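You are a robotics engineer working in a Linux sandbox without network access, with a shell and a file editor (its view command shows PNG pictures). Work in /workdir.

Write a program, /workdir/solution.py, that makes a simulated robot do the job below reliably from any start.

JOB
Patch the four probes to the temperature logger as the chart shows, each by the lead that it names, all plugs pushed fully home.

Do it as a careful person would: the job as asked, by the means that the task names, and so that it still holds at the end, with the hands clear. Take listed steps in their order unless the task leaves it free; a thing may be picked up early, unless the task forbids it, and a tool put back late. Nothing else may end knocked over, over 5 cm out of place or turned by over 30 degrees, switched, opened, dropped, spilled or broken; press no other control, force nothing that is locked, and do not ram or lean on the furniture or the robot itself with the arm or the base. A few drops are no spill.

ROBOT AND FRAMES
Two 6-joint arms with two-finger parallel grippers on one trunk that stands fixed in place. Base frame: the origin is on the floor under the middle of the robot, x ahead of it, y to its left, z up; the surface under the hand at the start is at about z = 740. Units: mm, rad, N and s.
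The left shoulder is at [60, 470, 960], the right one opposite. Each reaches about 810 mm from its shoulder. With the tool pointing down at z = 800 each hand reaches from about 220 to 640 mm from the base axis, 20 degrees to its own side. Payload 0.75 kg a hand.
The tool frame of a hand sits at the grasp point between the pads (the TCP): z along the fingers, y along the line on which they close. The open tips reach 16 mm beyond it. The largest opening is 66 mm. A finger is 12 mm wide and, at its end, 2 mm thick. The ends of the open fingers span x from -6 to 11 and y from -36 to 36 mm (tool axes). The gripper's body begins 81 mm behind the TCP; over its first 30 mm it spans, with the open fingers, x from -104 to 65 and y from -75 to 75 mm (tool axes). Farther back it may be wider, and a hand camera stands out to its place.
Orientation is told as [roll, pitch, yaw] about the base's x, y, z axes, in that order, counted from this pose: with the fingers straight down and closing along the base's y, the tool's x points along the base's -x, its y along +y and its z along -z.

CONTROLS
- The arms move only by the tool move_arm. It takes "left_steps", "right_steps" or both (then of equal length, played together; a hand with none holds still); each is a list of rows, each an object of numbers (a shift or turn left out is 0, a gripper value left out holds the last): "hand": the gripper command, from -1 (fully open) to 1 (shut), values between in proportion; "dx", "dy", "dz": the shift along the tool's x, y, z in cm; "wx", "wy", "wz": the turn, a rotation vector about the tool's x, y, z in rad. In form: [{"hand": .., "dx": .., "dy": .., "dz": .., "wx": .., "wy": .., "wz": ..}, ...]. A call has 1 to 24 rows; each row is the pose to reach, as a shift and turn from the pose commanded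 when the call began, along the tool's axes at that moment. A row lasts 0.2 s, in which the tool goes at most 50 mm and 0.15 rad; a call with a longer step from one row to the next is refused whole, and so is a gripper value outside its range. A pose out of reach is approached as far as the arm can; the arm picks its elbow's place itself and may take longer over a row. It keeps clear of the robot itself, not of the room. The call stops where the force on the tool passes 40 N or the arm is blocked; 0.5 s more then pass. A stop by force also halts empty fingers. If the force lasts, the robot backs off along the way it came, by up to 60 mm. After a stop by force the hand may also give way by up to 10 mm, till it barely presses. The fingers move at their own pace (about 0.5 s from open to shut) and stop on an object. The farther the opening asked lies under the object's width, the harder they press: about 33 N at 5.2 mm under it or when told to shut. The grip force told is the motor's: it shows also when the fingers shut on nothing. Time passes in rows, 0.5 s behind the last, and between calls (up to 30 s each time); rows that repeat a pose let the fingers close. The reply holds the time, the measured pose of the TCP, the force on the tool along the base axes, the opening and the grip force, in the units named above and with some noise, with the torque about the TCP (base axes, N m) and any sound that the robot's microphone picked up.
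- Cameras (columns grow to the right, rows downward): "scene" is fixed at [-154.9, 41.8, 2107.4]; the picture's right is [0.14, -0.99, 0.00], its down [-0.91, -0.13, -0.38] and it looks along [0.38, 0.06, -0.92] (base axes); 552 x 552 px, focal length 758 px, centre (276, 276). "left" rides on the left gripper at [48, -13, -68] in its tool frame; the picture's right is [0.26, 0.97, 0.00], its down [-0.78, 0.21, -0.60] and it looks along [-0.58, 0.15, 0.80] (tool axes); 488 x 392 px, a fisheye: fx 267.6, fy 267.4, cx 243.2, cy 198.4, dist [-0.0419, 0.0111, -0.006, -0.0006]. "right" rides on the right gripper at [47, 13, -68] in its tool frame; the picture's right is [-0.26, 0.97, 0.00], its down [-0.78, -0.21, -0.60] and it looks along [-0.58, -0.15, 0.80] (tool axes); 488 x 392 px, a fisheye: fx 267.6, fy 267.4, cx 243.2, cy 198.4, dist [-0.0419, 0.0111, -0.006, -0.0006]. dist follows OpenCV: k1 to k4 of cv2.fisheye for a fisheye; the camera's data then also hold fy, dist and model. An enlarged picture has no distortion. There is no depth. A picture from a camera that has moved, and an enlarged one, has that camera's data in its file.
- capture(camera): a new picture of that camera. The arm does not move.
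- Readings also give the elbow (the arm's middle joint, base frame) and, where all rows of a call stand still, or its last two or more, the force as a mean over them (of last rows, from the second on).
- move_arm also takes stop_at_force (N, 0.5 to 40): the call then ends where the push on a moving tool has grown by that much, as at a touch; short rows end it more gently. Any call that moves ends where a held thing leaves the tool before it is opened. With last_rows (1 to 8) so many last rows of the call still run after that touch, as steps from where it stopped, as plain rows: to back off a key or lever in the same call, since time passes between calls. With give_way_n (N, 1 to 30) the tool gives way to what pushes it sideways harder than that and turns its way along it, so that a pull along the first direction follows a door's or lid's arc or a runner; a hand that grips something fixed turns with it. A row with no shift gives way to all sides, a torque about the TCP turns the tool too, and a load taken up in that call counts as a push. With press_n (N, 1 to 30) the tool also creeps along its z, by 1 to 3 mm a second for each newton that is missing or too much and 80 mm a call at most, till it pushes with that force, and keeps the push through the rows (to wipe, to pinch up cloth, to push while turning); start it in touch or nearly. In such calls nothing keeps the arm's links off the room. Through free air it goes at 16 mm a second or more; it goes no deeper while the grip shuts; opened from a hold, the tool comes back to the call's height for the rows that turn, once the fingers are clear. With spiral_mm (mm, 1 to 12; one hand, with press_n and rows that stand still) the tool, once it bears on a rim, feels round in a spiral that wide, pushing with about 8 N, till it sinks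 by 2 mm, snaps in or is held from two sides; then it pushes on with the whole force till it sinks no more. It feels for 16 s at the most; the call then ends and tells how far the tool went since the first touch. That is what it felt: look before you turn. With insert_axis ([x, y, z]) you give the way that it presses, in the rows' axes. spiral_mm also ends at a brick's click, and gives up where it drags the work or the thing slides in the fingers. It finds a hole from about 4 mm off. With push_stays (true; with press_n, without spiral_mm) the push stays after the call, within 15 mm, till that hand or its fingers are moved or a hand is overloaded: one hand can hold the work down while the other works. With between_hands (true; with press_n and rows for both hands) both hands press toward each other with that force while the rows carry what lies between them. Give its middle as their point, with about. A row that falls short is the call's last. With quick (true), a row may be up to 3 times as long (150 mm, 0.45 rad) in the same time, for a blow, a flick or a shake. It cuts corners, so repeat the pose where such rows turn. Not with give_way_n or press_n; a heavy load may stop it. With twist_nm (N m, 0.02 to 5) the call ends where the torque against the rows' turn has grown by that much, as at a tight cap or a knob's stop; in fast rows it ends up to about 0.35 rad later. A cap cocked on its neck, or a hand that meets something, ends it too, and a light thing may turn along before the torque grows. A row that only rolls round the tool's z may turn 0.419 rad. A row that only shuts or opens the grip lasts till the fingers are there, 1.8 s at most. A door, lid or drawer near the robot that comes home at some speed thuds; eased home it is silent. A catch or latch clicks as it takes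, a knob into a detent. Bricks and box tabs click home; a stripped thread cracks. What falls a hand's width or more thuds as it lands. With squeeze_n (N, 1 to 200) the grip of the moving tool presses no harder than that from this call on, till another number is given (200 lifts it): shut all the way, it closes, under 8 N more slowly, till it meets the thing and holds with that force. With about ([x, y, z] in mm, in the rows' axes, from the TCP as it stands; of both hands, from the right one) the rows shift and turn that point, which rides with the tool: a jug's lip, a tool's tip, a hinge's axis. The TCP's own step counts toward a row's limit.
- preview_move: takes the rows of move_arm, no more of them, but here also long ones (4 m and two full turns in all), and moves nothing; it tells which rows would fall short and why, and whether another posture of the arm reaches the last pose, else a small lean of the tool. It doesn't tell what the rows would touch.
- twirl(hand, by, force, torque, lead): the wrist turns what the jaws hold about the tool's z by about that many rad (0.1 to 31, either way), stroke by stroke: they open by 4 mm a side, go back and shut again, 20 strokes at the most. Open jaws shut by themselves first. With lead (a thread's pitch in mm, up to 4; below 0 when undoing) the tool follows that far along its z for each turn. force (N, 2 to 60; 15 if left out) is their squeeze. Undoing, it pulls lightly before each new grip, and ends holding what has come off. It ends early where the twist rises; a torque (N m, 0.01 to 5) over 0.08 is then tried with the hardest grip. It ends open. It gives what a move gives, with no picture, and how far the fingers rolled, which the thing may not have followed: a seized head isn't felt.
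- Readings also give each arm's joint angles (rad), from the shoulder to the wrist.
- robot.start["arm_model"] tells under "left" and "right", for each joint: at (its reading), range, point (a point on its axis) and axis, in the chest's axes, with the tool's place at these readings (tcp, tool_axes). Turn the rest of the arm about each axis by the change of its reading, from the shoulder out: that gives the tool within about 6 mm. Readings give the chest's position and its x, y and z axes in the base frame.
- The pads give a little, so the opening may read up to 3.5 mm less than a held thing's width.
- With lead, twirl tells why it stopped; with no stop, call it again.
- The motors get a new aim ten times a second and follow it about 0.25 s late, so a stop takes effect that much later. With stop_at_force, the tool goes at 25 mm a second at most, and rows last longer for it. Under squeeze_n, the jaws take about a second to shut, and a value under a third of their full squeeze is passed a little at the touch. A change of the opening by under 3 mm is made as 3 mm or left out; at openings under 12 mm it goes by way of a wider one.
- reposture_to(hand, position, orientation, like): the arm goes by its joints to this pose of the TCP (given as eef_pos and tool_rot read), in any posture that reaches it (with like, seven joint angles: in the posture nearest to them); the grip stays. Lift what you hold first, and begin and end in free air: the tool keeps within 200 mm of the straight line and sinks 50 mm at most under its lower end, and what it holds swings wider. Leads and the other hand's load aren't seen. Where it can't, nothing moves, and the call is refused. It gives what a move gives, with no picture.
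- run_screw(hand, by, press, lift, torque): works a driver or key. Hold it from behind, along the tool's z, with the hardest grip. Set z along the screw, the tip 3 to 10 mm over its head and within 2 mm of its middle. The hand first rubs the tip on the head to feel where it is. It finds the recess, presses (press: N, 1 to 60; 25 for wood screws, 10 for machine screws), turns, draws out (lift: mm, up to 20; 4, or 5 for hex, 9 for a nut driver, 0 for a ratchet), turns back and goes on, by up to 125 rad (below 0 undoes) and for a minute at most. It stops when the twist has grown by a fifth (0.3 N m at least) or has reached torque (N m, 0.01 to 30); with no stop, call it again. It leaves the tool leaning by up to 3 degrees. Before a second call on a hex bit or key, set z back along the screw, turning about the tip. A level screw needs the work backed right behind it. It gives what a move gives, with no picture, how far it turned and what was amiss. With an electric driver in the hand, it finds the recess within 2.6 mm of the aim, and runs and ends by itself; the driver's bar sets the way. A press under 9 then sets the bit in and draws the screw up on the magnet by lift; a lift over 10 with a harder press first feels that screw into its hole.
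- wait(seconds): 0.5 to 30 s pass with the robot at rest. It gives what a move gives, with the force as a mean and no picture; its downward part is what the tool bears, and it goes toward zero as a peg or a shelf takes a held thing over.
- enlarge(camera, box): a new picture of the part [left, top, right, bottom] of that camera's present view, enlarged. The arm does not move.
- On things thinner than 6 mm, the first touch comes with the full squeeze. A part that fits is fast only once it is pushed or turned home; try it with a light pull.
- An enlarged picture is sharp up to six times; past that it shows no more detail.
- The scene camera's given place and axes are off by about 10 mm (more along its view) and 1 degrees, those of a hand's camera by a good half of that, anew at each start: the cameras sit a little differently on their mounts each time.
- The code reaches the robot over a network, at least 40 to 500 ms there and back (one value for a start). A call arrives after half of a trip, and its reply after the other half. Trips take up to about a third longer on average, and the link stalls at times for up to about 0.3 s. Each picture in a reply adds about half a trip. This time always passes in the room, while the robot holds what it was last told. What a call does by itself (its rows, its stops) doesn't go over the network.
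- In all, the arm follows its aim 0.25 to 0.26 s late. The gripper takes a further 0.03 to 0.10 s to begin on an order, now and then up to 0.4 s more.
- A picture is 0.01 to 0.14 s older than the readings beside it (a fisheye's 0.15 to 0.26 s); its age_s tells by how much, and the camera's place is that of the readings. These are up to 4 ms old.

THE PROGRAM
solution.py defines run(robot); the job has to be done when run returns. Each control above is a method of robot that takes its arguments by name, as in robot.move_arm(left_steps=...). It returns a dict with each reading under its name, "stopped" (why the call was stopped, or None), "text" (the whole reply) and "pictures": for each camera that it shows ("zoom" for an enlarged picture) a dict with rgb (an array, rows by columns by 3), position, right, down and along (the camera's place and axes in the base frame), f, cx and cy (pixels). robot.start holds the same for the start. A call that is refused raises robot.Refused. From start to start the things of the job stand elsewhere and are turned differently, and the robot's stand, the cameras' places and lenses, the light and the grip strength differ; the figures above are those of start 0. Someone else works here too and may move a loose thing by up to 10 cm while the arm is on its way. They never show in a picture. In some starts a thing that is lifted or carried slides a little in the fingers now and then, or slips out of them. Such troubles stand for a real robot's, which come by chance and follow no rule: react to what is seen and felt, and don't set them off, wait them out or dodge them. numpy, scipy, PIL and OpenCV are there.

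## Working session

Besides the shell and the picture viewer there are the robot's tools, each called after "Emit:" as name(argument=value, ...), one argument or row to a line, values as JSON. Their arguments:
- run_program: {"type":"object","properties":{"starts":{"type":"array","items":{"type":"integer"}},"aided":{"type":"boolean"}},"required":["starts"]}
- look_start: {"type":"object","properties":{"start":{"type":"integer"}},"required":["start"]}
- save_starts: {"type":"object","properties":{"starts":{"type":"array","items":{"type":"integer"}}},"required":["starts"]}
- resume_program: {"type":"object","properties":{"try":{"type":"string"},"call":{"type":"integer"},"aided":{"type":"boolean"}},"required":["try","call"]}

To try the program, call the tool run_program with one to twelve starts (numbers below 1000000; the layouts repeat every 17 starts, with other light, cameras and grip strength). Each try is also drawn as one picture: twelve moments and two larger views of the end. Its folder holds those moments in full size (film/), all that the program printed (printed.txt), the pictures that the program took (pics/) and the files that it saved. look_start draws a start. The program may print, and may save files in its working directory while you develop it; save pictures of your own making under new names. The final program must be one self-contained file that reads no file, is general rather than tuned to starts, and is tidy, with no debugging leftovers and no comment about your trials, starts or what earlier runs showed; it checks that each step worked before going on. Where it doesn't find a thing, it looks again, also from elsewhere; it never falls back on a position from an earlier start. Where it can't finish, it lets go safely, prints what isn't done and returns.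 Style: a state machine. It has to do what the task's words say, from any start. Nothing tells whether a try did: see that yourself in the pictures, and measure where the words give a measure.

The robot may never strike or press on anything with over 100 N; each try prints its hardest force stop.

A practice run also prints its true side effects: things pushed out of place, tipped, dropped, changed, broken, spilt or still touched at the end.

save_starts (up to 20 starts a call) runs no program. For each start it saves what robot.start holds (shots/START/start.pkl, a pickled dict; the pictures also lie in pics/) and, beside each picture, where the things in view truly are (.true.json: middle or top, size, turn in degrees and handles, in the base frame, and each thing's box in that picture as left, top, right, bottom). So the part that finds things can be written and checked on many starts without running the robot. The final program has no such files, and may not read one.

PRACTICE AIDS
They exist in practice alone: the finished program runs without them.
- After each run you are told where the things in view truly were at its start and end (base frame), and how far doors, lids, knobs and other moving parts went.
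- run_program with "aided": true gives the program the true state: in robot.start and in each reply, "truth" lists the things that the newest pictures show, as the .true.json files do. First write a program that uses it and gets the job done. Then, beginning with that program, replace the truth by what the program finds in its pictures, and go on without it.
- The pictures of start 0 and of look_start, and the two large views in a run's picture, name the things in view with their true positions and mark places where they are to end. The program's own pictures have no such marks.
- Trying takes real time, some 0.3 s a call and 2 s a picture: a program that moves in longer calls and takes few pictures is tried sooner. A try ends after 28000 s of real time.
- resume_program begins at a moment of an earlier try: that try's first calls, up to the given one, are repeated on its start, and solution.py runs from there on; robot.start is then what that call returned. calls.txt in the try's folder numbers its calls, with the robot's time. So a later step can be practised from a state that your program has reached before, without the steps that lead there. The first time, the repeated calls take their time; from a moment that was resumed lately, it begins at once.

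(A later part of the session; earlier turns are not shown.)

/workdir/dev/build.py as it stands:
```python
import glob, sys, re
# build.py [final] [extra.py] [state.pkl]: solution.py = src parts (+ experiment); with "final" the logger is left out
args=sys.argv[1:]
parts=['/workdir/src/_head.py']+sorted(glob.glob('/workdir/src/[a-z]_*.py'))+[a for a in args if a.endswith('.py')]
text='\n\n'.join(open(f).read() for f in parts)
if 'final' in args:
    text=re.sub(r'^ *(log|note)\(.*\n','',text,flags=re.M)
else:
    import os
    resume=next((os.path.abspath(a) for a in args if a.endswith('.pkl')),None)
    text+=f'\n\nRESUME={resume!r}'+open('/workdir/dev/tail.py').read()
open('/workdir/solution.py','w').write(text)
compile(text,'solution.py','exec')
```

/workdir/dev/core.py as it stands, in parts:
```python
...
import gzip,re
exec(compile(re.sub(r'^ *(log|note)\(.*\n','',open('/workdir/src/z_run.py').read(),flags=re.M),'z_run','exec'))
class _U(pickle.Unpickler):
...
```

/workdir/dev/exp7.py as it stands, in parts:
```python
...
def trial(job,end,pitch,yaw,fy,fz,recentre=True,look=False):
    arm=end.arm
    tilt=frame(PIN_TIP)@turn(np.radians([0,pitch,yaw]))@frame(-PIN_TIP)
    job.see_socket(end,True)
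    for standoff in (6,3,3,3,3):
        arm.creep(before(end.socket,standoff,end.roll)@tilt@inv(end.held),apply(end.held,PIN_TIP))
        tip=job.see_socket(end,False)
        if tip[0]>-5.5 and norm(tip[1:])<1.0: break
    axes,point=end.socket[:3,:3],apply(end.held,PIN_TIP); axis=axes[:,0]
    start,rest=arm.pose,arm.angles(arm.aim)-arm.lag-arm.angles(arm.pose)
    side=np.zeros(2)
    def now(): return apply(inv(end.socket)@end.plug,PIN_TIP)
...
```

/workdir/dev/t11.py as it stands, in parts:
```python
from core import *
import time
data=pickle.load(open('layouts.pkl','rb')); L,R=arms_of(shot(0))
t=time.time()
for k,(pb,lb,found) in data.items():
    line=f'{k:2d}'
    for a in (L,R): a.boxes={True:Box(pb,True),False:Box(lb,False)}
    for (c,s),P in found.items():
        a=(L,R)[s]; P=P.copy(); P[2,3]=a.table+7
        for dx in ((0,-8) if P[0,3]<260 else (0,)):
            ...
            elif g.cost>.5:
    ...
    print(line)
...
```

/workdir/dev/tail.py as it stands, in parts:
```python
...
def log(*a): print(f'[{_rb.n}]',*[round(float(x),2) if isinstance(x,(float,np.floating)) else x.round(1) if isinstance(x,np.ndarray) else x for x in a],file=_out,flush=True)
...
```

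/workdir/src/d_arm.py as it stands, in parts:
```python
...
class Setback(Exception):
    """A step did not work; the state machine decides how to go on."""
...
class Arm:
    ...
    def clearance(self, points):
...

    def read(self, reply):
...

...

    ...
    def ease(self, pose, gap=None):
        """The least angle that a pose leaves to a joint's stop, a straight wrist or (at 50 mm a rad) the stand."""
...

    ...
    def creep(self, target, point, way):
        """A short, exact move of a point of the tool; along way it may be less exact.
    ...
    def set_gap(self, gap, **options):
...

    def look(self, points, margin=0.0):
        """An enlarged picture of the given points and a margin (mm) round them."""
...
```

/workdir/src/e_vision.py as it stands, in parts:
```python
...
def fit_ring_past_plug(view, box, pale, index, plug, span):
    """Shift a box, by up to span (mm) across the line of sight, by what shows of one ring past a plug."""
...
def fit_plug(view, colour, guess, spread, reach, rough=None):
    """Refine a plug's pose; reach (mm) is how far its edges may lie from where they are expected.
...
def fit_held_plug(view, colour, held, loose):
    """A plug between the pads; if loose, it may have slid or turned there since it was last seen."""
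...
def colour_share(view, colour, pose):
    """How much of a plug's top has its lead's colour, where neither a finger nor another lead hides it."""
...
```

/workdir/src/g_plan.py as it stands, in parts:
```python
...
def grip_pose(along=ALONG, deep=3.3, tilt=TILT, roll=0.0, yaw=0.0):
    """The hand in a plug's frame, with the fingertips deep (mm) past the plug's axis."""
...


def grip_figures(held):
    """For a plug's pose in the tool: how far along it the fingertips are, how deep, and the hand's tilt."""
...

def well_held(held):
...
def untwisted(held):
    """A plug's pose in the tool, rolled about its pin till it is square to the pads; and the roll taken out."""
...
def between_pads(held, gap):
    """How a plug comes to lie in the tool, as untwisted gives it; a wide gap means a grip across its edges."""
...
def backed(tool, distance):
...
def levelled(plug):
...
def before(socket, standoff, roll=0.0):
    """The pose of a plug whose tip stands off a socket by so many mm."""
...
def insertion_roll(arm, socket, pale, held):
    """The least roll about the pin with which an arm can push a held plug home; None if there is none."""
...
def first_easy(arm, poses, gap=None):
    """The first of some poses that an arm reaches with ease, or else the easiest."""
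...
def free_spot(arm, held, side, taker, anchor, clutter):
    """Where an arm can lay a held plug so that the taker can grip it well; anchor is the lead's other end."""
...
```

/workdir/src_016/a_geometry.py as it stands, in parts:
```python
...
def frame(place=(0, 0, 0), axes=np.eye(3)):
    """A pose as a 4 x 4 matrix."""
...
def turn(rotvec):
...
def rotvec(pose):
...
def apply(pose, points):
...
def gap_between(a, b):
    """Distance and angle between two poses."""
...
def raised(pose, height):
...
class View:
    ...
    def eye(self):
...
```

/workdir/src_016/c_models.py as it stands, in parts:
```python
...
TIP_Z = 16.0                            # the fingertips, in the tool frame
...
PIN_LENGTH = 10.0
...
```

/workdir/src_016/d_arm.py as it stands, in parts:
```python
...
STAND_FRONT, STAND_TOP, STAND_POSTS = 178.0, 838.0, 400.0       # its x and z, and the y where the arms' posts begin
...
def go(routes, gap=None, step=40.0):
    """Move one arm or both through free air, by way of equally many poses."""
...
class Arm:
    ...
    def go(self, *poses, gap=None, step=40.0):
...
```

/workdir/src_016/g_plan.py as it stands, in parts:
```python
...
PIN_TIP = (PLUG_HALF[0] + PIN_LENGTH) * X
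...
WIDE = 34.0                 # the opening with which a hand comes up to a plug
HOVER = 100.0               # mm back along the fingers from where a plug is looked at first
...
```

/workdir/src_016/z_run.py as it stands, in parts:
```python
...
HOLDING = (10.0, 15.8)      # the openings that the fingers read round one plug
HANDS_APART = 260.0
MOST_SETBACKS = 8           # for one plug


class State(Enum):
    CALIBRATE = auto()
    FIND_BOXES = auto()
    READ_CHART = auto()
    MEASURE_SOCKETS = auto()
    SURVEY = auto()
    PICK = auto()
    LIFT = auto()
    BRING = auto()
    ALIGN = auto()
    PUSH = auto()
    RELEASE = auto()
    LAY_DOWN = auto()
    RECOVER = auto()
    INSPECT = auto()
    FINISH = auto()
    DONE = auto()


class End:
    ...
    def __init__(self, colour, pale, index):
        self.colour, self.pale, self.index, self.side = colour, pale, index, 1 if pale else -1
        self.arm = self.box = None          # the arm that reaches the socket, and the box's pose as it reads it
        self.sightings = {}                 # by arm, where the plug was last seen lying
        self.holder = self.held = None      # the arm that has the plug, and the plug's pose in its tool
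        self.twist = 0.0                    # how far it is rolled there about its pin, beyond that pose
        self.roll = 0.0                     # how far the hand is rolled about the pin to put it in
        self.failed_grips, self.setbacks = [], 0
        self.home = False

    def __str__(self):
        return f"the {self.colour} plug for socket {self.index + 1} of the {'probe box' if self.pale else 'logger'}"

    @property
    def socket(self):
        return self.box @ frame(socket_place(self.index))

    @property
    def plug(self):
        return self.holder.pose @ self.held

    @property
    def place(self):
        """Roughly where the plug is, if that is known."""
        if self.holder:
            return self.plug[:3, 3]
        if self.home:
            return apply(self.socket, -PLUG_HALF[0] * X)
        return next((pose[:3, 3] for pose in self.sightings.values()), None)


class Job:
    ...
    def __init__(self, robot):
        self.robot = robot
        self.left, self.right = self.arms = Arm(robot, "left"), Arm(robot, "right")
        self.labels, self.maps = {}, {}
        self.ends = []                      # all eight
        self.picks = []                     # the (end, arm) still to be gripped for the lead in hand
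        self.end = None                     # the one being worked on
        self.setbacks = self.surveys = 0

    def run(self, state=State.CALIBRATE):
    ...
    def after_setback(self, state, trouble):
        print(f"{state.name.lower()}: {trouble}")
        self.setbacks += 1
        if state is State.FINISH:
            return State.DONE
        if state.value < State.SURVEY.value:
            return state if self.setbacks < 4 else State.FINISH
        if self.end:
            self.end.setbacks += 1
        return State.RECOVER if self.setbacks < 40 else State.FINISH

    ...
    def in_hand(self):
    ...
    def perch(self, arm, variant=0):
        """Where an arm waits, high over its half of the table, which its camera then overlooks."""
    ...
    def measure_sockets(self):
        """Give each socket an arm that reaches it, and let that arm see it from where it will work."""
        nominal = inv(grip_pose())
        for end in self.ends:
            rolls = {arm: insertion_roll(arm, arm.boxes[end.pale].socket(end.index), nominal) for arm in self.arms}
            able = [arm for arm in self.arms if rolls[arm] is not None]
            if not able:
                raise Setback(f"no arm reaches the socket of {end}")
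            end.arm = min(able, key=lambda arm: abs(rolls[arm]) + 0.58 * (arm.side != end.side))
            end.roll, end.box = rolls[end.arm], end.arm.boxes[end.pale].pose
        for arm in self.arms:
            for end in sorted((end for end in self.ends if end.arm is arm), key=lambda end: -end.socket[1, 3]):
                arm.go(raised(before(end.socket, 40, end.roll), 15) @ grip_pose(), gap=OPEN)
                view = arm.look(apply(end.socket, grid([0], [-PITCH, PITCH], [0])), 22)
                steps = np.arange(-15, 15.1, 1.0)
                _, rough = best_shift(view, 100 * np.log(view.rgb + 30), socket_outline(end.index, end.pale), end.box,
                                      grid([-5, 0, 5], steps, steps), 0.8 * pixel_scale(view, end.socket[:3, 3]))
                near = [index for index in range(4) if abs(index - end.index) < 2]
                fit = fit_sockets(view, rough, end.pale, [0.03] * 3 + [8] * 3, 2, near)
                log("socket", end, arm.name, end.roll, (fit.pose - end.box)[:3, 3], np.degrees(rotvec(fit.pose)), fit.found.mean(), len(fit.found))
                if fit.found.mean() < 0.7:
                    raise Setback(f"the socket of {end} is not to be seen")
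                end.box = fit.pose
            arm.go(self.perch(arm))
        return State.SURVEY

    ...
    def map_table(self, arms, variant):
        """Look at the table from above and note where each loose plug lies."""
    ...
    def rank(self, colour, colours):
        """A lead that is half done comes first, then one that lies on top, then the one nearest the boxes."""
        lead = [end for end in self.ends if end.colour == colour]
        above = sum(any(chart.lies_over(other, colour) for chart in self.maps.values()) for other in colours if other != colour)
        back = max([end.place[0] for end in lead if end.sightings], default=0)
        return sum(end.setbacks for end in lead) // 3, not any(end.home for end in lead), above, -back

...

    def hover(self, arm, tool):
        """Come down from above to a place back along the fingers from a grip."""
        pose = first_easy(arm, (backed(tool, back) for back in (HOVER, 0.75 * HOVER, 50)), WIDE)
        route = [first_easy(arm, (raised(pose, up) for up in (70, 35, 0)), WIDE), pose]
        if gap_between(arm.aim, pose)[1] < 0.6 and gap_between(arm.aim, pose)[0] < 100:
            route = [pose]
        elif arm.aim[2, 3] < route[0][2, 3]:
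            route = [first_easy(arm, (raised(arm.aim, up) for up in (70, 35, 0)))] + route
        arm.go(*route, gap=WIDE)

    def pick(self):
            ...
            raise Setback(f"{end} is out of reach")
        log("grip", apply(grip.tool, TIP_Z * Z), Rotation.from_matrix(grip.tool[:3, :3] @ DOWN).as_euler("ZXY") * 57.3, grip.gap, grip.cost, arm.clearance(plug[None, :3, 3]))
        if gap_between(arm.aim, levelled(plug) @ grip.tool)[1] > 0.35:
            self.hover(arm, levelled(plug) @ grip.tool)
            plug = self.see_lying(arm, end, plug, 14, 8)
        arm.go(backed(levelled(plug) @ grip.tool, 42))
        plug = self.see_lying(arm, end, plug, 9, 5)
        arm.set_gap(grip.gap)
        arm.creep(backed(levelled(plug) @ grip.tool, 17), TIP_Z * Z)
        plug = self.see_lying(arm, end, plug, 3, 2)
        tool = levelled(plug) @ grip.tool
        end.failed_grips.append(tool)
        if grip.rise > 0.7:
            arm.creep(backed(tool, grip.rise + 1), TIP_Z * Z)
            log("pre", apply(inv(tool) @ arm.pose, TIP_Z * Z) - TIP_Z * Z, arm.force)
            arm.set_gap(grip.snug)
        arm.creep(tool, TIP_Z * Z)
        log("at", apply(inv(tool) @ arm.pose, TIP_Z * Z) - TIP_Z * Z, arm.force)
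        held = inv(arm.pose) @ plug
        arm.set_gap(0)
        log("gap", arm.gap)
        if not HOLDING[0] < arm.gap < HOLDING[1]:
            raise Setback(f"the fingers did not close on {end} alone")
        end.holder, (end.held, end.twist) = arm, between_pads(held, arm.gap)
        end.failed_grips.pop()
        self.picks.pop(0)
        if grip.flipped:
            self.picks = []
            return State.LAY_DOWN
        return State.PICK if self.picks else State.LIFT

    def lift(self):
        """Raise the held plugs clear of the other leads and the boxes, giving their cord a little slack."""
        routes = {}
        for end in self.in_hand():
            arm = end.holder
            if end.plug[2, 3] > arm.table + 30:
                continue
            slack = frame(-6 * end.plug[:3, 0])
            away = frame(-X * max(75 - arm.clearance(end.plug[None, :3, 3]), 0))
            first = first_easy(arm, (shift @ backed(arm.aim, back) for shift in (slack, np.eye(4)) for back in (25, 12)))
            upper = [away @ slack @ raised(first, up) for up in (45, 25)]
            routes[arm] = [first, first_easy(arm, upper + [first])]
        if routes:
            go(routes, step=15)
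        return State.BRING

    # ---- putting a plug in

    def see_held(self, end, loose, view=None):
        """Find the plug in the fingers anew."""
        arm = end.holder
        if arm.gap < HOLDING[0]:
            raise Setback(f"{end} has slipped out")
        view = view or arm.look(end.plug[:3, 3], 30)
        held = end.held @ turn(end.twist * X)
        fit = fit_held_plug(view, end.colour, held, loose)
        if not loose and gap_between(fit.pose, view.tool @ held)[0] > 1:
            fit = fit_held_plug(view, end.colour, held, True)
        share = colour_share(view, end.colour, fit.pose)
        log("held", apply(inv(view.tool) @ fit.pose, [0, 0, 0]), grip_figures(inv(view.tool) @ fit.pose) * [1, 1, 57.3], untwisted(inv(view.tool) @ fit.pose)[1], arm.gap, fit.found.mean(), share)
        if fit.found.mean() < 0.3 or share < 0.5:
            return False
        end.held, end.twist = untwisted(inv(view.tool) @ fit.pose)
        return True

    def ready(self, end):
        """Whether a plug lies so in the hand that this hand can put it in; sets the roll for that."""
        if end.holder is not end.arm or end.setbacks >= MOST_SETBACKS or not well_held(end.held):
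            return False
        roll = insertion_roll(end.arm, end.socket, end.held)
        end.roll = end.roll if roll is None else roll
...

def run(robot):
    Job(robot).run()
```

```bash
cd /workdir && python3 - <<'E'
def sub(path,old,new,count=1):
    s=open(path).read(); assert s.count(old)>=1,(path,old); open(path,'w').write(s.replace(old,new,count))
p='src/z_run.py'
sub(p,'''MOST_SETBACKS = 8           # for one plug
''','''MOST_SETBACKS = 10          # for one plug
SEATED = 8.6                # mm of pin in the socket, as seen; a plug that has not latched stands out farther
# Forces into the socket, to the left and upward: a plug that sticks is rocked as the push grows.
PUSHES = [(1, 0, 0), (3, 0, 0), (6, 0, 0), (10, 0, 0), (13, 0, 0), (16, 0, 0), (18, 0, 0), (19, 0, -4), (20, 0, -7),
          (21, 0, 5), (22, 4, 0), (23, -4, 0), (24, 0, -7), (26, 0, 8), (28, 0, 0), (30, 0, 0)]
''')
sub(p,'''    INSPECT = auto()
''','''    INSPECT = auto()
    REGRIP = auto()
''')
sub(p,'''        self.holder = self.held = None      # the arm that has the plug, and the plug's pose in its tool''',
'''        self.holder = self.held = None      # the arm that has the plug, and the plug's pose in its tool, as seen''')
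sub(p,'''    @property
    def plug(self):
        return self.holder.pose @ self.held
''','''    @property
    def gripped(self):
        """The plug's pose in the tool, less the error with which that hand's camera sees it."""
        return frame(-self.holder.bias) @ self.held

    @property
    def plug(self):
        return self.holder.pose @ self.gripped

    @property
    def tip(self):
        """The pin's tip in the socket's frame."""
        return apply(inv(self.socket) @ self.plug, PIN_TIP)

    def tool_at(self, standoff, height=0.0):
        """The hand's pose that holds the pin square before its socket."""
        return raised(before(self.socket, standoff, self.roll), height) @ inv(self.gripped)
''')
sub(p,'''        self.setbacks = self.surveys = 0
''','''        self.setbacks = 0                   # in all
        self.stalls = 0                     # setbacks since the work last got on
        self.inspections = 0
''')
sub(p,'''        self.setbacks += 1
        if state is State.FINISH:''','''        self.setbacks += 1
        self.stalls += 1
        if state is State.FINISH:''')
sub(p,'self.setbacks < 40 else','self.setbacks < 60 else')
sub(p,'''insertion_roll(arm, arm.boxes[end.pale].socket(end.index), nominal) for arm in self.arms}''','''insertion_roll(arm, arm.boxes[end.pale].socket(end.index), end.pale, nominal)
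                     for arm in self.arms}''')
sub(p,'''        self.end = None
        open_ends =''','''        self.end, self.stalls = None, 0
        open_ends =''')
sub(p,'''        """A lead that is half done comes first, then one that lies on top, then the one nearest the boxes."""''',
'''        """A lead that is begun comes first, then one that lies on top, then the one nearest the boxes."""''')
sub(p,'''        return sum(end.setbacks for end in lead) // 3, not any(end.home for end in lead), above, -back''',
'''        return max(end.setbacks for end in lead) // 5, not any(end.home or end.setbacks for end in lead), above, -back''')
s=open(p).read()
s=s.replace("arm.creep(backed(levelled(plug) @ grip.tool, 17), TIP_Z * Z)","arm.creep(backed(levelled(plug) @ grip.tool, 17), TIP_Z * Z, arm.pose[:3, 2])")
s=s.replace("arm.creep(backed(tool, grip.rise + 1), TIP_Z * Z)","arm.creep(backed(tool, grip.rise + 1), TIP_Z * Z, plug[:3, 0])")
s=s.replace("arm.creep(tool, TIP_Z * Z)","arm.creep(tool, TIP_Z * Z, plug[:3, 0])")
s=s.replace("        end.failed_grips.pop()\n","        arm.floor = plug[2, 3]\n        end.failed_grips.pop()\n")
a=s.index('    def lift(self):'); b=s.index('def run(robot):')
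s=s[:a]+'''    def lift(self):
        """Raise the held plugs clear of the other leads, the boxes and the stand, giving their cord a little slack."""
        routes = {}
        for end in self.in_hand():
            arm, plug = end.holder, end.plug
            if plug[2, 3] > arm.floor + 25:
                continue
            slack = frame(-6 * plug[:3, 0])
            away = X * (np.clip(STAND_FRONT + 100 - plug[0, 3], 0, 30) - max(75 - arm.clearance(plug[None, :3, 3]), 0))
            starts = [shift @ backed(arm.aim, back) for shift in (slack, np.eye(4)) for back in (25, 12)]
            first = first_easy(arm, starts + [raised(arm.aim, 15), frame(away / 3 + 15 * Z) @ arm.aim])
            routes[arm] = [first, first_easy(arm, [frame(away + up * Z) @ slack @ first for up in (45, 25)] + [first])]
        if routes:
            go(routes, step=15)
        return State.BRING

    # ---- putting a plug in

    def see_held(self, end, loose, view=None):
        """Find the plug in the fingers anew. Returns whether it was made out."""
        arm = end.holder
        if arm.gap < HOLDING[0]:
            raise Setback(f"{end} has slipped out")
        view = view or arm.look(end.plug[:3, 3], 30)
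        held = end.held @ turn(end.twist * X)
        fit = fit_held_plug(view, end.colour, held, loose)
        if not loose and gap_between(fit.pose, view.tool @ held)[0] > 1:
            fit = fit_held_plug(view, end.colour, held, True)
        share = colour_share(view, end.colour, fit.pose)
        log("held", apply(inv(view.tool) @ fit.pose, [0, 0, 0]), grip_figures(frame(-arm.bias) @ inv(view.tool) @ fit.pose) * [1, 1, 57.3], untwisted(inv(view.tool) @ fit.pose)[1], arm.gap, fit.found.mean(), share)
        if fit.found.mean() < 0.3 or share < 0.5:
            return False
        end.held, end.twist = untwisted(inv(view.tool) @ fit.pose)
        return True

    def see_socket(self, end, loose):
        """Find the held plug and its socket in one picture. Returns whether the plug was made out."""
        view = end.arm.look([end.socket[:3, 3], apply(end.plug, -PIN_TIP)], 16)
        if not self.see_held(end, loose, view):
            return False
        plug = view.tool @ end.held @ turn(end.twist * X)
        fit = fit_ring_past_plug(view, end.box, end.pale, end.index, plug, 5 if loose else 2)
        log("ring", (fit.pose - end.box)[:3, 3], fit.found.mean(), len(fit.found))
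        if fit.found.sum() >= 14 and fit.found.mean() > 0.5:
            end.box = fit.pose
        log("tip", end.tip, np.degrees(rotvec(inv(before(end.socket, 0, end.roll)) @ end.plug)), "F", end.arm.force)
        return True

    def ready(self, end):
        """Whether a plug lies so in the hand that this hand can put it in; sets the roll for that."""
        if end.holder is not end.arm or end.setbacks >= MOST_SETBACKS or not well_held(end.gripped):
            return False
        roll = insertion_roll(end.arm, end.socket, end.pale, end.gripped)
        end.roll = end.roll if roll is None else roll
        return roll is not None

    def bring(self):
        """Carry one plug to above its socket, while the other hand holds the other end nearby."""
        held = self.in_hand()
        if not held:
            return State.SURVEY
        ready = [end for end in held if self.see_held(end, True) and self.ready(end)]
        self.end = end = (ready or held)[0]
        if not ready:
            return State.LAY_DOWN
        routes = {end.arm: [end.tool_at(25, 45)]}
        for mate in held:
            if mate is not end:
                shift = max(HANDS_APART - mate.side * (mate.socket - end.socket)[1, 3], 0) * mate.side * Y
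                poses = (frame(shift + 40 * Z) @ before(mate.socket, standoff, roll) @ inv(mate.held)
                         for standoff in (60, 100, 140, 180, 220) for roll in (0, mate.roll))
                routes[mate.holder] = [first_easy(mate.holder, poses)]
        go(routes, step=22)
        return State.ALIGN

    def align(self):
        """Bring the pin square before the hole: forward and downward only, with a look after each step."""
        end, arm = self.end, self.end.arm
        arm.go(end.tool_at(24, 1), step=15)
        if not self.see_socket(end, True) or not self.ready(end):
            raise Setback(f"{end} has shifted in the fingers")
        for standoff, height in ((14, 2), (8, 0.7), (4.5, 0), (2, 0)):
            arm.creep(end.tool_at(standoff, height), apply(end.gripped, PIN_TIP), end.socket[:3, 0])
            if not self.see_socket(end, False) or not well_held(end.gripped):
                raise Setback(f"{end} has shifted in the fingers")
            if end.tip[0] > -6.5 and norm(end.tip[1:]) < 0.9:
                break
        if norm(end.tip[1:]) > 2:
            raise Setback(f"{end} does not line up with its socket")
        self.stalls = 0
        return State.PUSH

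    def press(self, end, start, depth, force):
        """From the pose start, aim the pin so deep into its socket, with a force in the socket's axes."""
        axes, pin = end.socket[:3, :3], apply(end.gripped, PIN_TIP)
        target = frame(apply(end.socket, depth * X) - apply(start, pin)) @ start
        reply = end.arm.press(target, pin, axes[:, 0] * np.sign(force[0]), axes @ force)
        log("press", depth, force, end.tip, end.arm.force, reply.get("heard"), reply["stopped"])
        return reply

    def push(self):
        """Push along the pin, harder and harder, till the plug snaps home."""
        end, arm = self.end, self.end.arm
        start, snapped = arm.pose, False
        for force in PUSHES:
            reply = self.press(end, start, np.clip(end.tip[0] + 3, 3, PIN_LENGTH), force)
            snapped = "snap" in str(reply.get("heard"))
            if snapped or reply["stopped"] or (force[0] >= 10 and end.tip[0] < 3):
                break
        if not reply["stopped"]:
            snapped |= "snap" in str(self.press(end, start, end.tip[0], (0, 0, 0)).get("heard"))
        if self.see_socket(end, False) and end.tip[0] > 5.5:
            error = (end.tip - PIN_LENGTH * X) * [snapped, 1, 1]    # the hole shows where the pin truly is
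            if norm(error) < 4.5:
                arm.bias = arm.bias + 0.7 * arm.pose[:3, :3].T @ end.socket[:3, :3] @ error
            log("bias", arm.name, arm.bias)
        if not snapped or end.tip[0] < 6:
            raise Setback(f"{end} did not go home")
        return State.RELEASE

    def pull_out(self, end):
        """Draw a plug that is in or at its socket straight back."""
        start = end.arm.pose
        for force in range(2, 33, 3):
            if end.tip[0] < -1:
                break
            self.press(end, start, end.tip[0] - 5, (-force, 0, 0))
        self.press(end, start, -18, (0, 0, 0))

    def release(self):
        end, arm = self.end, self.end.arm
        end.home, end.holder, end.sightings, self.end = True, None, {}, None
        arm.set_gap(28)
        arm.go(first_easy(arm, (backed(arm.aim, back) for back in (45, 30))), step=15)
        self.withdraw(arm)
        return State.BRING

    def withdraw(self, arm):
        """Take an empty hand up and away."""
        ups = [frame([-back, 0, up]) @ arm.aim for up in (70, 40, 0) for back in (20, 50, 0, -30)]
        arm.go(next((pose for pose in ups if arm.ease(pose) > 0.02), arm.aim), self.perch(arm))

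    # ---- when things go otherwise

    def lay_down(self):
        """Put a plug on a free spot of the table, to be gripped anew."""
        end, arm = self.end, self.end.holder
        clutter = np.concatenate([self.clutter(chart, end.colour) for chart in self.maps.values()])
        anchor = self.mate(end).place
        anchor = end.place - 450 * end.side * Y if anchor is None else anchor
        tool = free_spot(arm, end.held, end.side, end.arm, anchor, clutter) @ inv(end.held)
        route = [raised(tool, 50), raised(tool, 20)]
        if end.plug[2, 3] < arm.floor + 25:
            route.insert(0, first_easy(arm, (backed(arm.aim, back) for back in (35, 20, 0))))
        arm.go(*route, step=18)
        arm.creep(raised(tool, -3), end.held[:3, 3], X)
        log("laid", end.plug[:3, 3], arm.force)
        end.setbacks += 1
        self.let_go(arm)
        self.end = None
        return State.LIFT

    def let_go(self, arm):
        for end in self.in_hand():
            if end.holder is arm:
                end.holder, end.sightings = None, {arm: end.plug}
        arm.set_gap(max(arm.gap, 27))
        clear = backed(arm.aim, 40), raised(arm.aim, 30)
        arm.go(next((pose for pose in clear if arm.ease(pose) > 0.02), arm.aim), step=15)
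        self.withdraw(arm)

    def recover(self):
        """Take stock of what the hands still hold, and go on from there."""
        self.end = None
        for arm in self.arms:
            end = next((end for end in self.in_hand() if end.holder is arm), None)
            if end is None or arm.gap < HOLDING[0] or self.stalls > 5:
                if arm.aim[2, 3] < 1000:
                    self.let_go(arm)
            elif end.arm is arm and end.tip[0] > -8 and norm(end.tip[1:]) < 20:
                self.pull_out(end)
        if self.picks and self.in_hand() and self.stalls < 3:
            self.map_table([self.picks[0][1]], self.stalls - 1)
            return State.PICK
        self.picks = []
        return State.LIFT

    # ---- checking the work

    def seated_depth(self, end):
        """How deep a plug's pin is in its socket, seen with the hand above it; None if it is not there."""
        view = end.arm.look(apply(end.socket, -16 * X), 36)
        plug = before(end.socket, -PIN_LENGTH, end.roll + end.twist)
        end.box = fit_ring_past_plug(view, end.box, end.pale, end.index, plug, 6).pose
        plugs = [before(end.socket, -PIN_LENGTH, end.roll + end.twist + roll) for roll in (0, -0.4, 0.4, 0.8)]
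        rough = plugs, np.outer(np.arange(-9, 1.1, 0.75), end.socket[:3, 0])
        fit = fit_plug(view, end.colour, plugs[0], [0.5, 0.02, 0.02, 5, 0.2, 0.2], 1.5, rough)
        log("seat fit", fit.found.mean(), colour_share(view, end.colour, fit.pose))
        if colour_share(view, end.colour, fit.pose) < 0.4:
            return None
        return apply(inv(end.socket) @ fit.pose, PIN_TIP)[0]

    def inspect(self):
        """Look at every plug once more, since one lead can drag at another."""
        self.inspections += 1
        if self.inspections > 6:
            return State.FINISH
        for arm in self.arms:
            ends = [end for end in self.ends if end.home and end.arm is arm]
            for end in sorted(ends, key=lambda end: -end.socket[1, 3]):
                self.hover(arm, before(end.socket, -PIN_LENGTH, end.roll) @ grip_pose(), 45)
                depth = self.seated_depth(end)
                log("inspect", end, depth)
                if depth is None or depth < SEATED:
                    print(f"inspect: {end} is not home")
                    end.home = False
                    if depth is not None:
                        self.end, end.sightings = end, {arm: before(end.socket, -depth, end.roll)}
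                        return State.REGRIP
            self.withdraw(arm)
        again = any(not end.home and end.setbacks < MOST_SETBACKS for end in self.ends)
        return State.SURVEY if again else State.FINISH

    def regrip(self):
        """Take hold of a plug that is only partly in its socket."""
        end, arm = self.end, self.end.arm
        plug = end.sightings[arm]
        arm.set_gap(28)
        for back in (17, 0):
            arm.creep(backed(plug @ grip_pose(), back), TIP_Z * Z, plug[:3, 0])
        held = frame(arm.bias) @ inv(arm.pose) @ plug
        arm.set_gap(0)
        end.holder, (end.held, end.twist) = arm, between_pads(held, arm.gap)
        if not self.see_held(end, True):
            raise Setback(f"{end} is not to be made out in the fingers")
        return State.PUSH

    def finish(self):
        undone = [str(end) for end in self.ends if not end.home] if self.ends else ["all four leads"]
        print("not done: " + "; ".join(undone) if undone else "all eight plugs are home")
        for arm in self.arms:
            if arm.aim[2, 3] < 1000:
                self.let_go(arm)
        return State.DONE


'''+s[b:]
s=s.replace('''    def hover(self, arm, tool):
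        """Come down from above to a place back along the fingers from a grip."""
        pose = first_easy(arm, (backed(tool, back) for back in (HOVER, 0.75 * HOVER, 50)), WIDE)''','''    def hover(self, arm, tool, distance=HOVER):
        """Come down from above to a place back along the fingers from a grip."""
        pose = first_easy(arm, (backed(tool, share * distance) for share in (1, 0.75, 0.5)), WIDE)''')
open(p,'w').write(s)
E
sed -i "s/job.see_socket/job.see_socket/" dev/exp7.py; python3 dev/build.py && cd dev && python3 t11.py | cut -c1-260
```

```text
 0 y0(x449 d40 y-0.0 r-0.3 t0.27 g27 c4) b0(x473 d15 y-0.2 r-0.4 t0.40 g25 c12) y1(x501 d48 y3.1 r0.0 t0.40 g25 c12) g1(x345 d149 y-0.0 r0.0 t0.27 g25 c1)
 1 y0(x410 d18 y-0.2 r-0.4 t0.40 g25 c7) r1(x233 d231 y0.0 r-0.3 t0.40 g27 c2) r1(x225 d238 y0.0 r-0.3 t0.40 g27 c2) g1(x383 d54 y-0.0 r0.3 t0.40 g27 c2) b1(x388 d50 y0.2 r0.3 t0.40 g30 c4)
 2 r0(x239 d258 y-0.0 r0.2 t0.40 g26 c1) b0(x478 d19 y-0.0 r-0.5 t0.40 g28 c4) g1(x414 d65 y-0.0 r0.2 t0.40 g26 c1)
 3 r1(x239 d235 y0.0 r-0.2 t0.40 g26 c1) b1(x406 d69 y-0.0 r0.2 t0.40 g26 c1)
 4 y0(x456 d38 y-0.0 r-0.4 t0.40 g28 c3) y1(x437 d35 y0.2 r0.4 t0.40 g30 c5)
 5 b0(x438 d77 y-0.2 r-0.2 t0.40 g29 c3) y1(x495 d3 y2.9 r-0.6 t0.40 g26 c33) g1(x441 d69 y-0.0 r0.3 t0.40 g27 c2)
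 6 y0(x510 d49 y0.0 r-0.4 t0.27 g28 c5) y1(x505 d40 y0.2 r0.4 t0.40 g30 c5)
 7 b0(x513 d38 y-0.0 r-0.4 t0.40 g28 c4) b1(x512 d69 y0.2 r0.4 t0.40 g30 c5)
 8 r0(x229 d207 y-0.0 r0.3 t0.40 g27 c2) r0(x221 d215 y-0.0 r0.3 t0.40 g27 c2) y0(x389 d85 y-0.0 r0.0 t0.27 g25 c2) b0(x366 d69 y0.0 r-0.2 t0.40 g26 c1) r1(x227 d223 y0.0 r-0.3 t0.40 g27 c2) r1(x219 d231 y-0.0 r-0.4 t0.40 g28 c3) y1(x388 d46 y-0.0 r0.3 t0.40 g
 9 y0(x490 d50 y-0.2 r-0.2 t0.40 g29 c3) b1(x462 d70 y-0.0 r0.2 t0.40 g26 c1)
10 y1(x277 d216 y0.0 r-0.3 t0.40 g27 c2) g1(x244 d270 y0.0 r-0.2 t0.40 g26 c1)
11 r0(x213 d219 y-0.0 r0.2 t0.27 g26 c2) r0(x205 d227 y-0.0 r0.4 t0.40 g28 c3) g0(x379 d81 y0.0 r-0.2 t0.40 g26 c1) r1(x215 d220 y0.0 r-0.3 t0.40 g27 c2) r1(x207 d228 y0.0 r-0.3 t0.40 g27 c2) y1(x401 d34 y0.3 r0.5 t0.40 g31 c6)
12 b0(x539 d81 y-0.0 r-0.3 t0.27 g27 c3) b1(x464 d77 y-0.0 r0.2 t0.40 g26 c1)
13 y0(x566 d71 y-0.0 r-0.4 t0.40 g28 c3) y1(x447 d151 y0.2 r0.4 t0.27 g30 c7)
8.671873569488525
215 1.3 left y-0.0 r0.4 t0.40 g28 c3 | 215 1.3 right y-0.2 r-0.2 t0.40 g29 c3 | 215 1.57 left y-0.0 r0.3 t0.40 g27 c2 | 215 1.57 right y0.0 r-0.2 t0.40 g26 c1 | 215 1.85 left y-0.0 r0.3 t0.40 g27 c2 | 215 1.85 right y0.0 r-0.2 t0.40 g26 c1 | 
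205 1.3 left y0.2 r0.4 t0.40 g30 c5 | 205 1.3 right y-0.2 r-0.4 t0.40 g30 c5 | 205 1.57 left y-0.0 r0.3 t0.40 g22 c3 | 205 1.57 right y0.0 r-0.3 t0.40 g22 c3 | 205 1.85 left y-0.0 r0.3 t0.40 g27 c2 | 205 1.85 right y0.0 r-0.2 t0.40 g21 c2 | 
200 1.3 left y0.2 r0.4 t0.40 g25 c6 | 200 1.3 right y-0.2 r-0.4 t0.40 g25 c6 | 200 1.57 left y-0.0 r0.4 t0.40 g23 c4 | 200 1.57 right y-0.0 r-0.4 t0.40 g23 c4 | 200 1.85 left y-0.0 r0.3 t0.40 g27 c2 | 200 1.85 right y0.0 r-0.3 t0.40 g27 c2 | 
195 1.3 left y0.3 r0.5 t0.40 g26 c8 | 195 1.3 right y-0.2 r-0.5 t0.40 g26 c8 | 195 1.57 left y-0.0 r0.5 t0.40 g23 c5 | 195 1.57 right y-0.0 r-0.5 t0.40 g23 c5 | 195 1.85 left y-0.0 r0.4 t0.40 g28 c4 | 195 1.85 right y-0.0 r-0.4 t0.40 g28 c4 | 
190 1.3 left y3.1 r-0.6 t0.40 g24 c19 | 190 1.3 right y3.1 r0.6 t0.40 g24 c19 | 190 1.57 left y0.2 r0.6 t0.40 g26 c23 | 190 1.57 right y-0.2 r-0.6 t0.40 g26 c23 | 190 1.85 left y0.0 r0.6 t0.40 g24 c7 | 190 1.85 right y-0.0 r-0.6 t0.40 g24 c7 | 
```

Emit:
run_program(
  starts=[0,5,13,14],
  aided=true,
)

```text
start 0: the program ran to its end; ended at 619 s after 477 calls; force stops 1, the hardest at 40 N; side effects: none; picture: runs/018_start0/film.png
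truly, at the start (base frame, mm): yellow lead middle [466.0, 97.0, 744.0]; yellow plug middle [449.0, 367.0, 747.0], turned -80.0 degrees; yellow plug middle [476.0, -172.0, 747.0], turned 49.0 degrees; red lead middle [267.0, 88.0, 743.0]; red plug middle [263.0, 357.0, 747.0], turned -158.0 degrees; red plug middle [272.0, -182.0, 747.0], turned -133.0 degrees; blue lead middle [453.0, 17.0, 743.0]; blue plug middle [475.0, 284.0, 747.0], turned -24.0 degrees; blue plug middle [432.0, -250.0, 747.0], turned -84.0 degrees; green lead middle [358.0, 237.0, 743.0]; green plug middle [396.0, 504.0, 747.0], turned -116.0 degrees; green plug middle [321.0, -30.0, 747.0], turned -84.0 degrees
truly, at the end (base frame, mm): yellow lead middle [376.0, 156.0, 763.0]; yellow plug middle [467.0, 359.0, 785.0], turned 146.0 degrees; yellow plug middle [467.0, -43.0, 786.0], turned -20.0 degrees; red lead middle [337.0, 198.0, 762.0]; red plug middle [468.0, 303.0, 785.0], turned 168.0 degrees; red plug middle [468.0, 69.0, 785.0], turned -87.0 degrees; blue lead middle [361.0, 64.0, 757.0]; blue plug middle [468.0, 247.0, 785.0], turned 32.0 degrees; blue plug middle [468.0, -99.0, 785.0], turned 162.0 degrees; green lead middle [333.0, 119.0, 760.0]; green plug middle [468.0, 191.0, 785.0], turned 153.0 degrees; green plug middle [467.0, 13.0, 786.0], turned -73.0 degrees
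chart: probe 1 - yellow - CH 3, probe 2 - red - CH 1, probe 3 - blue - CH 4, probe 4 - green - CH 2
bring: the blue plug for socket 3 of the probe box has slipped out
bring: the blue plug for socket 3 of the probe box has slipped out
pick: the fingers did not close on the blue plug for socket 3 of the probe box alone
pick: the fingers did not close on the green plug for socket 2 of the logger alone
all eight plugs are home

start 5: the program ran to its end; ended at 551 s after 437 calls; force stops 2, the hardest at 40 N; side effects: none; picture: runs/018_start5/film.png
truly, at the start (base frame, mm): yellow lead middle [411.0, 170.0, 743.0]; yellow plug middle [342.0, 432.0, 747.0], turned -44.0 degrees; yellow plug middle [468.0, -92.0, 747.0], turned -30.0 degrees; red lead middle [268.0, 173.0, 743.0]; red plug middle [252.0, 442.0, 747.0], turned -156.0 degrees; red plug middle [285.0, -97.0, 747.0], turned -130.0 degrees; blue lead middle [410.0, 115.0, 744.0]; blue plug middle [418.0, 380.0, 747.0], turned -110.0 degrees; blue plug middle [388.0, -151.0, 747.0], turned 174.0 degrees; green lead middle [386.0, 55.0, 744.0]; green plug middle [353.0, 322.0, 747.0], turned 14.0 degrees; green plug middle [418.0, -211.0, 747.0], turned -106.0 degrees; patch chart middle [720.0, 179.0, 903.0], turned -85.0 degrees
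truly, at the end (base frame, mm): yellow lead middle [378.0, 104.0, 760.0]; yellow plug middle [467.0, 308.0, 785.0], turned -143.0 degrees; yellow plug middle [467.0, -93.0, 786.0], turned 6.0 degrees; red lead middle [336.0, 144.0, 761.0]; red plug middle [468.0, 253.0, 785.0], turned -106.0 degrees; red plug middle [468.0, 19.0, 785.0], turned -87.0 degrees; blue lead middle [357.0, 17.0, 759.0]; blue plug middle [468.0, 197.0, 785.0], turned 164.0 degrees; blue plug middle [467.0, -149.0, 786.0], turned -10.0 degrees; green lead middle [333.0, 66.0, 759.0]; green plug middle [468.0, 141.0, 785.0], turned 24.0 degrees; green plug middle [467.0, -37.0, 785.0], turned 132.0 degrees
chart: probe 1 - yellow - CH 3, probe 2 - red - CH 1, probe 3 - blue - CH 4, probe 4 - green - CH 2
pick: a move was stopped (stopped in row 4 (right hand): the force on the tool passed its limit at 40 N (the readings are from after the stop); the commanded pose is now the measured one)
pick: the fingers did not close on the yellow plug for socket 3 of the logger alone
pick: the yellow plug for socket 3 of the logger is no longer where it was
pick: the fingers did not close on the yellow plug for socket 3 of the logger alone
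all eight plugs are home

start 13: the program ran to its end; ended at 857 s after 672 calls; force stops 0; side effects: none; picture: runs/018_start13/film.png
truly, at the start (base frame, mm): yellow lead middle [510.0, 249.0, 744.0]; yellow plug middle [566.0, 514.0, 747.0], turned 155.0 degrees; yellow plug middle [433.0, -10.0, 747.0], turned -107.0 degrees; red lead middle [357.0, 141.0, 743.0]; red plug middle [351.0, 410.0, 747.0], turned -158.0 degrees; red plug middle [364.0, -129.0, 747.0], turned -132.0 degrees; blue lead middle [417.0, 48.0, 743.0]; blue plug middle [438.0, 317.0, 747.0], turned -18.0 degrees; blue plug middle [397.0, -221.0, 747.0], turned -134.0 degrees; green lead middle [460.0, 117.0, 743.0]; green plug middle [480.0, 386.0, 747.0], turned -119.0 degrees; green plug middle [439.0, -152.0, 747.0], turned 71.0 degrees
truly, at the end (base frame, mm): yellow lead middle [435.0, 217.0, 754.0]; yellow plug middle [567.0, 409.0, 785.0], turned -156.0 degrees; yellow plug middle [399.0, -41.0, 747.0], turned -9.0 degrees; red lead middle [365.0, 228.0, 752.0]; red plug middle [368.0, 426.0, 747.0], turned -14.0 degrees; red plug middle [567.0, 119.0, 786.0], turned 7.0 degrees; blue lead middle [455.0, 120.0, 764.0]; blue plug middle [568.0, 297.0, 785.0], turned -170.0 degrees; blue plug middle [568.0, -49.0, 785.0], turned -91.0 degrees; green lead middle [441.0, 152.0, 760.0]; green plug middle [568.0, 241.0, 785.0], turned 73.0 degrees; green plug middle [567.0, 63.0, 785.0], turned 11.0 degrees
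chart: probe 1 - yellow - CH 3, probe 2 - red - CH 1, probe 3 - blue - CH 4, probe 4 - green - CH 2
pick: the yellow plug for socket 3 of the logger is no longer where it was
bring: a pose is out of reach
bring: a pose is out of reach
bring: a pose is out of reach
bring: a pose is out of reach
bring: a pose is out of reach
bring: a pose is out of reach
pick: the yellow plug for socket 3 of the logger is no longer where it was
bring: a pose is out of reach
bring: a pose is out of reach
bring: a pose is out of reach
bring: a pose is out of reach
inspect: the yellow plug for socket 1 of the probe box is not home
push: the yellow plug for socket 1 of the probe box did not go home
not done: the yellow plug for socket 3 of the logger; the red plug for socket 2 of the probe box

start 14: the program ran to its end; ended at 466 s after 357 calls; force stops 0; side effects: none; picture: runs/018_start14/film.png
truly, at the start (base frame, mm): yellow lead middle [361.0, 58.0, 743.0]; yellow plug middle [369.0, 328.0, 747.0], turned -32.0 degrees; yellow plug middle [353.0, -212.0, 747.0], turned -39.0 degrees; red lead middle [238.0, -107.0, 743.0]; red plug middle [252.0, 162.0, 747.0], turned -142.0 degrees; red plug middle [224.0, -376.0, 747.0], turned -144.0 degrees; blue lead middle [447.0, -31.0, 743.0]; blue plug middle [442.0, 239.0, 747.0], turned -25.0 degrees; blue plug middle [452.0, -301.0, 747.0], turned -115.0 degrees; green lead middle [283.0, 59.0, 743.0]; green plug middle [262.0, 328.0, 747.0], turned 179.0 degrees; green plug middle [303.0, -210.0, 747.0], turned -94.0 degrees; patch chart middle [730.0, 165.0, 903.0], turned -82.0 degrees
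truly, at the end (base frame, mm): yellow lead middle [375.0, 56.0, 764.0]; yellow plug middle [467.0, 259.0, 786.0], turned -143.0 degrees; yellow plug middle [468.0, -143.0, 785.0], turned 21.0 degrees; red lead middle [337.0, 98.0, 762.0]; red plug middle [468.0, 203.0, 785.0], turned -159.0 degrees; red plug middle [468.0, -31.0, 786.0], turned 12.0 degrees; blue lead middle [359.0, -33.0, 758.0]; blue plug middle [468.0, 147.0, 785.0], turned 102.0 degrees; blue plug middle [467.0, -198.0, 785.0], turned -2.0 degrees; green lead middle [333.0, 16.0, 759.0]; green plug middle [468.0, 91.0, 785.0], turned -68.0 degrees; green plug middle [468.0, -87.0, 785.0], turned 28.0 degrees
chart: probe 1 - yellow - CH 3, probe 2 - red - CH 1, probe 3 - blue - CH 4, probe 4 - green - CH 2
align: the blue plug for socket 4 of the logger does not line up with its socket
all eight plugs are home
```

```bash
cd /workdir && cat > dev/pushes.py <<'E'
import sys,re,glob
for run in sys.argv[1:]:
  for d in sorted(glob.glob(f'/workdir/runs/{run}*')):
    L=open(d+'/debug.txt').read().split('\n'); out=[]
    for i,l in enumerate(L):
        if '] PUSH' in l:
            j=i+1; snap=None; f=None
            while j<len(L) and re.search(r'\] (press|held|ring|tip|bias)',L[j]) :
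                if 'press' in L[j]:
                    m=re.search(r'\((.*?)\)',L[j]).group(1).replace(' ','')
                    if m!='0,0,0': f=m
                    if 'snap' in L[j]: snap=m
                j+=1
            pre=next(x for x in L[i::-1] if '] held' in x); tip0=next(x for x in L[i::-1] if '] tip' in x); tip=[x for x in L[i:j] if '] tip' in x]
            br=lambda s,k: ' '.join(re.findall(r'\[[^\]]*\]',s)[k].split())
            w=l.split(); print('  ',d[-7:],w[0],w[3][:3],w[7],w[10][:3],'snap' if snap else 'FAIL',snap or f,br(pre,2),br(tip0,1),br(tip0,2),'->',tip and br(tip[-1],1)+br(tip[-1],2))
    print('   inspect',[l.split()[-1] for l in L if '] inspect' in l])
E
python3 dev/pushes.py 018
```

```text
   _start0 [119] yel 1 pro snap 13,0,0 [-1.4 3.9 18.9] [-4.3 0.7 -0.1] [-0.1 -0. 0.2] -> [ 9.5 -0.3 -0. ][ 0.1 0.7 -0.1]
   _start0 [139] yel 3 log snap 16,0,0 [-0.7 4.9 17.7] [-4.7 0.6 0.4] [0.2 0.2 0.2] -> [11.5 -1.4 -1.8][ 0. 0.8 -0.4]
   _start0 [193] blu 4 log snap 16,0,0 [-2.4 4.9 18.6] [-1.4 -0.7 0.3] [-0.3 -0.7 0.2] -> [9.8 1. 1.7][-0.3 -2.1 0.1]
   _start0 [297] blu 3 pro snap 16,0,0 [ 0. 4.9 19.9] [-1.3 1. -0.6] [0. 0.5 0.4] -> [9.7 0. 0.5][ 0.1 -0.9 0.2]
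   _start0 [359] gre 4 pro snap 16,0,0 [-2.8 4. 15.2] [-6.5 0.4 -0.5] [ 0.1 -0.1 -0.1] -> [ 9.4 -0.1 0.4][-0.1 0.5 0.3]
   _start0 [380] gre 2 log snap 13,0,0 [-7.4 2.4 9.9] [-5. -0.6 0.3] [-0.3 0.2 -0.2] -> [11.5 -0.3 -1.9][-0.2 0.3 -0.3]
   _start0 [427] red 2 pro snap 13,0,0 [-2.7 4.2 18.3] [-4.8 0.6 -0.6] [ 0. -0.2 0. ] -> [10.2 0.3 0. ][-0. 0.3 0.4]
   _start0 [449] red 1 log snap 13,0,0 [-0.1 5.6 20.4] [-3.4 0.5 0.6] [-0.2 -0.4 0.2] -> [ 8.7 -0.4 1.5][-0.4 -0.9 0.2]
   inspect ['9.84', '9.97', '9.73', '9.81', '10.19', '10.3', '10.26', '9.73']
   start13 [163] yel 1 pro snap 13,0,0 [-0.9 3.8 20.7] [-4.2 0.5 -0.7] [-0.1 0. 0.2] -> [10.1 -0.9 -0.2][ 0.1 0.5 -0.1]
   start13 [302] gre 4 pro snap 13,0,0 [-6.1 5.2 24.4] [-1.7 -0.6 0.8] [ 0.2 -0.6 -0.2] -> [10.3 0.2 0.5][ 0.3 -0.4 -0.4]
   start13 [344] gre 2 log snap 16,0,0 [-3. 3.7 24.6] [-3.8 -0.7 -0.2] [-0. -0.2 0.3] -> [10. 0.1 -0.2][0.1 0.4 0.1]
   start13 [394] blu 3 pro snap 13,0,0 [ 0.7 4.7 20.8] [-2.7 0.3 -0.5] [ 0.4 -0.3 0.2] -> [ 9.7 -0.1 -0.7][0.9 0.7 0.1]
   start13 [414] blu 4 log snap 10,0,0 [ 0. 5.1 18.5] [-4.9 -0.6 0.2] [-0.4 -0. -0.1] -> [10.1 -0.4 1. ][-0.6 -1.3 -0.2]
   start13 [599] red 1 log snap 13,0,0 [-0.8 4.6 20.3] [-0.7 -0.3 0.2] [ 0.4 -0.4 0.3] -> [ 9.7 -0.2 0.3][ 0.2 -0.4 0.3]
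   start13 [616] yel 1 pro FAIL 30,0,0 [-2.1 1.6 19.2] [ 9.7 -0.2 0.3] [ 0.2 -0.4 0.3] -> [10.5 -0.2 0. ][ 0.2 -1.2 0.1]
   start13 [648] yel 1 pro snap 13,0,0 [-1.5 1.5 21.7] [-6.2 0.6 -0.4] [ 0.2 -0.2 -0. ] -> [10.5 0.1 0.2][-0.1 0.6 0.2]
   inspect ['8.31', '10.32', '10.14', '9.88', '9.89', '9.97', '9.7']
   start14 [82] blu 3 pro snap 13,0,0 [-0.7 0.7 20.8] [-5.1 -0. -0.3] [0. 0.1 0.1] -> [9.5 0.3 0.4][-0.2 0.5 0.7]
   start14 [118] blu 4 log snap 13,0,0 [-2. 2.6 16. ] [-2.5 -1.1 -1.1] [ 0.4 0.1 -0.2] -> [10.7 -1.8 -0.6][ 0. 1.1 -0.3]
   start14 [165] yel 1 pro snap 13,0,0 [-3.5 3.9 17.9] [-4.3 -0. -0. ] [0.1 0.1 0. ] -> [10.2 -0.3 -0.4][0.1 0.5 0.2]
   start14 [185] yel 3 log snap 13,0,0 [ 0.7 6.2 18.4] [-4.8 0.4 -0.5] [-0.3 0.1 0.6] -> [ 9.3 -0.9 -0.4][-0.5 1.3 0.2]
   start14 [232] gre 4 pro snap 16,0,0 [-2.6 4.9 18.9] [-3.9 -0.1 0.6] [-0.1 0.4 0.3] -> [9. 0.3 0.8][ 0.4 -1.2 0.3]
   start14 [253] gre 2 log snap 13,0,0 [-0.3 5.5 18.7] [-5.1 0. -0.3] [-0.2 -0.1 0. ] -> [10. 0.2 0.6][-0.3 0.3 -0.1]
   start14 [306] red 2 pro snap 13,0,0 [-3. 3.9 18.6] [-2.3 -0.4 -0.1] [-0.1 0.3 0.3] -> [11.1 0.2 -0.7][0. 0.8 0.3]
   start14 [328] red 1 log snap 16,0,0 [ 0.3 3.8 20.1] [-2. -0.6 0.5] [ 0.1 0.3 -0.1] -> [10. -0.2 -0.5][ 0. 1. -0.]
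   inspect ['10.33', '10.41', '10.03', '9.85', '10.17', '10.08', '10.18', '10.2']
   _start5 [82] gre 4 pro snap 16,0,0 [-1. 4.7 19.3] [-2.3 0. -1.6] [ 0.3 0.4 -0.2] -> [10.9 -0.4 0.2][ 0.3 -1.3 -0. ]
   _start5 [103] gre 2 log snap 16,0,0 [-2.3 5. 19.9] [-5.1 0.3 0.3] [0. 0.2 0.1] -> [11.3 -0. -0.9][ 0. 0.6 -0.2]
   _start5 [153] blu 3 pro snap 13,0,0 [-0.8 2.7 18.1] [-4.7 0.2 0.3] [ 0. 0.2 -0.1] -> [ 9.4 -0.2 0.2][ 0.1 0.9 -0.3]
   _start5 [173] blu 4 log snap 13,0,0 [-2.5 4.9 18.5] [-5.1 0.4 -0.1] [-0.1 0. 0.3] -> [11. 0.1 -0.3][-0.4 0.9 0. ]
   _start5 [257] yel 1 pro snap 13,0,0 [-1. 4.5 17.1] [-4.4 -0.1 -0.2] [-0.1 -0.1 0.2] -> [ 9.9 0.2 -0.3][-0. 0.3 0.6]
   _start5 [348] red 2 pro snap 13,0,0 [-1. 4.8 18.3] [-3. -0.3 0.7] [-0.1 0.1 -0.1] -> [10.1 -0.2 0.2][0.1 0.2 0.4]
   _start5 [370] red 1 log snap 13,0,0 [-1. 4.6 19.5] [-1.5 0.2 0.3] [-0.3 -0.4 -0.1] -> [ 8.5 -0. 1.8][-0.6 -2.1 -0. ]
   _start5 [406] yel 3 log snap 19,0,-4 [-0. 4.2 17.8] [-4.6 -0.5 0.3] [-0. 0.1 -0.1] -> [10.8 0.3 -1.6][-0.5 1.1 -0.3]
   inspect ['9.81', '10.06', '10.1', '9.78', '9.75', '9.45', '10.31', '10.29']
```

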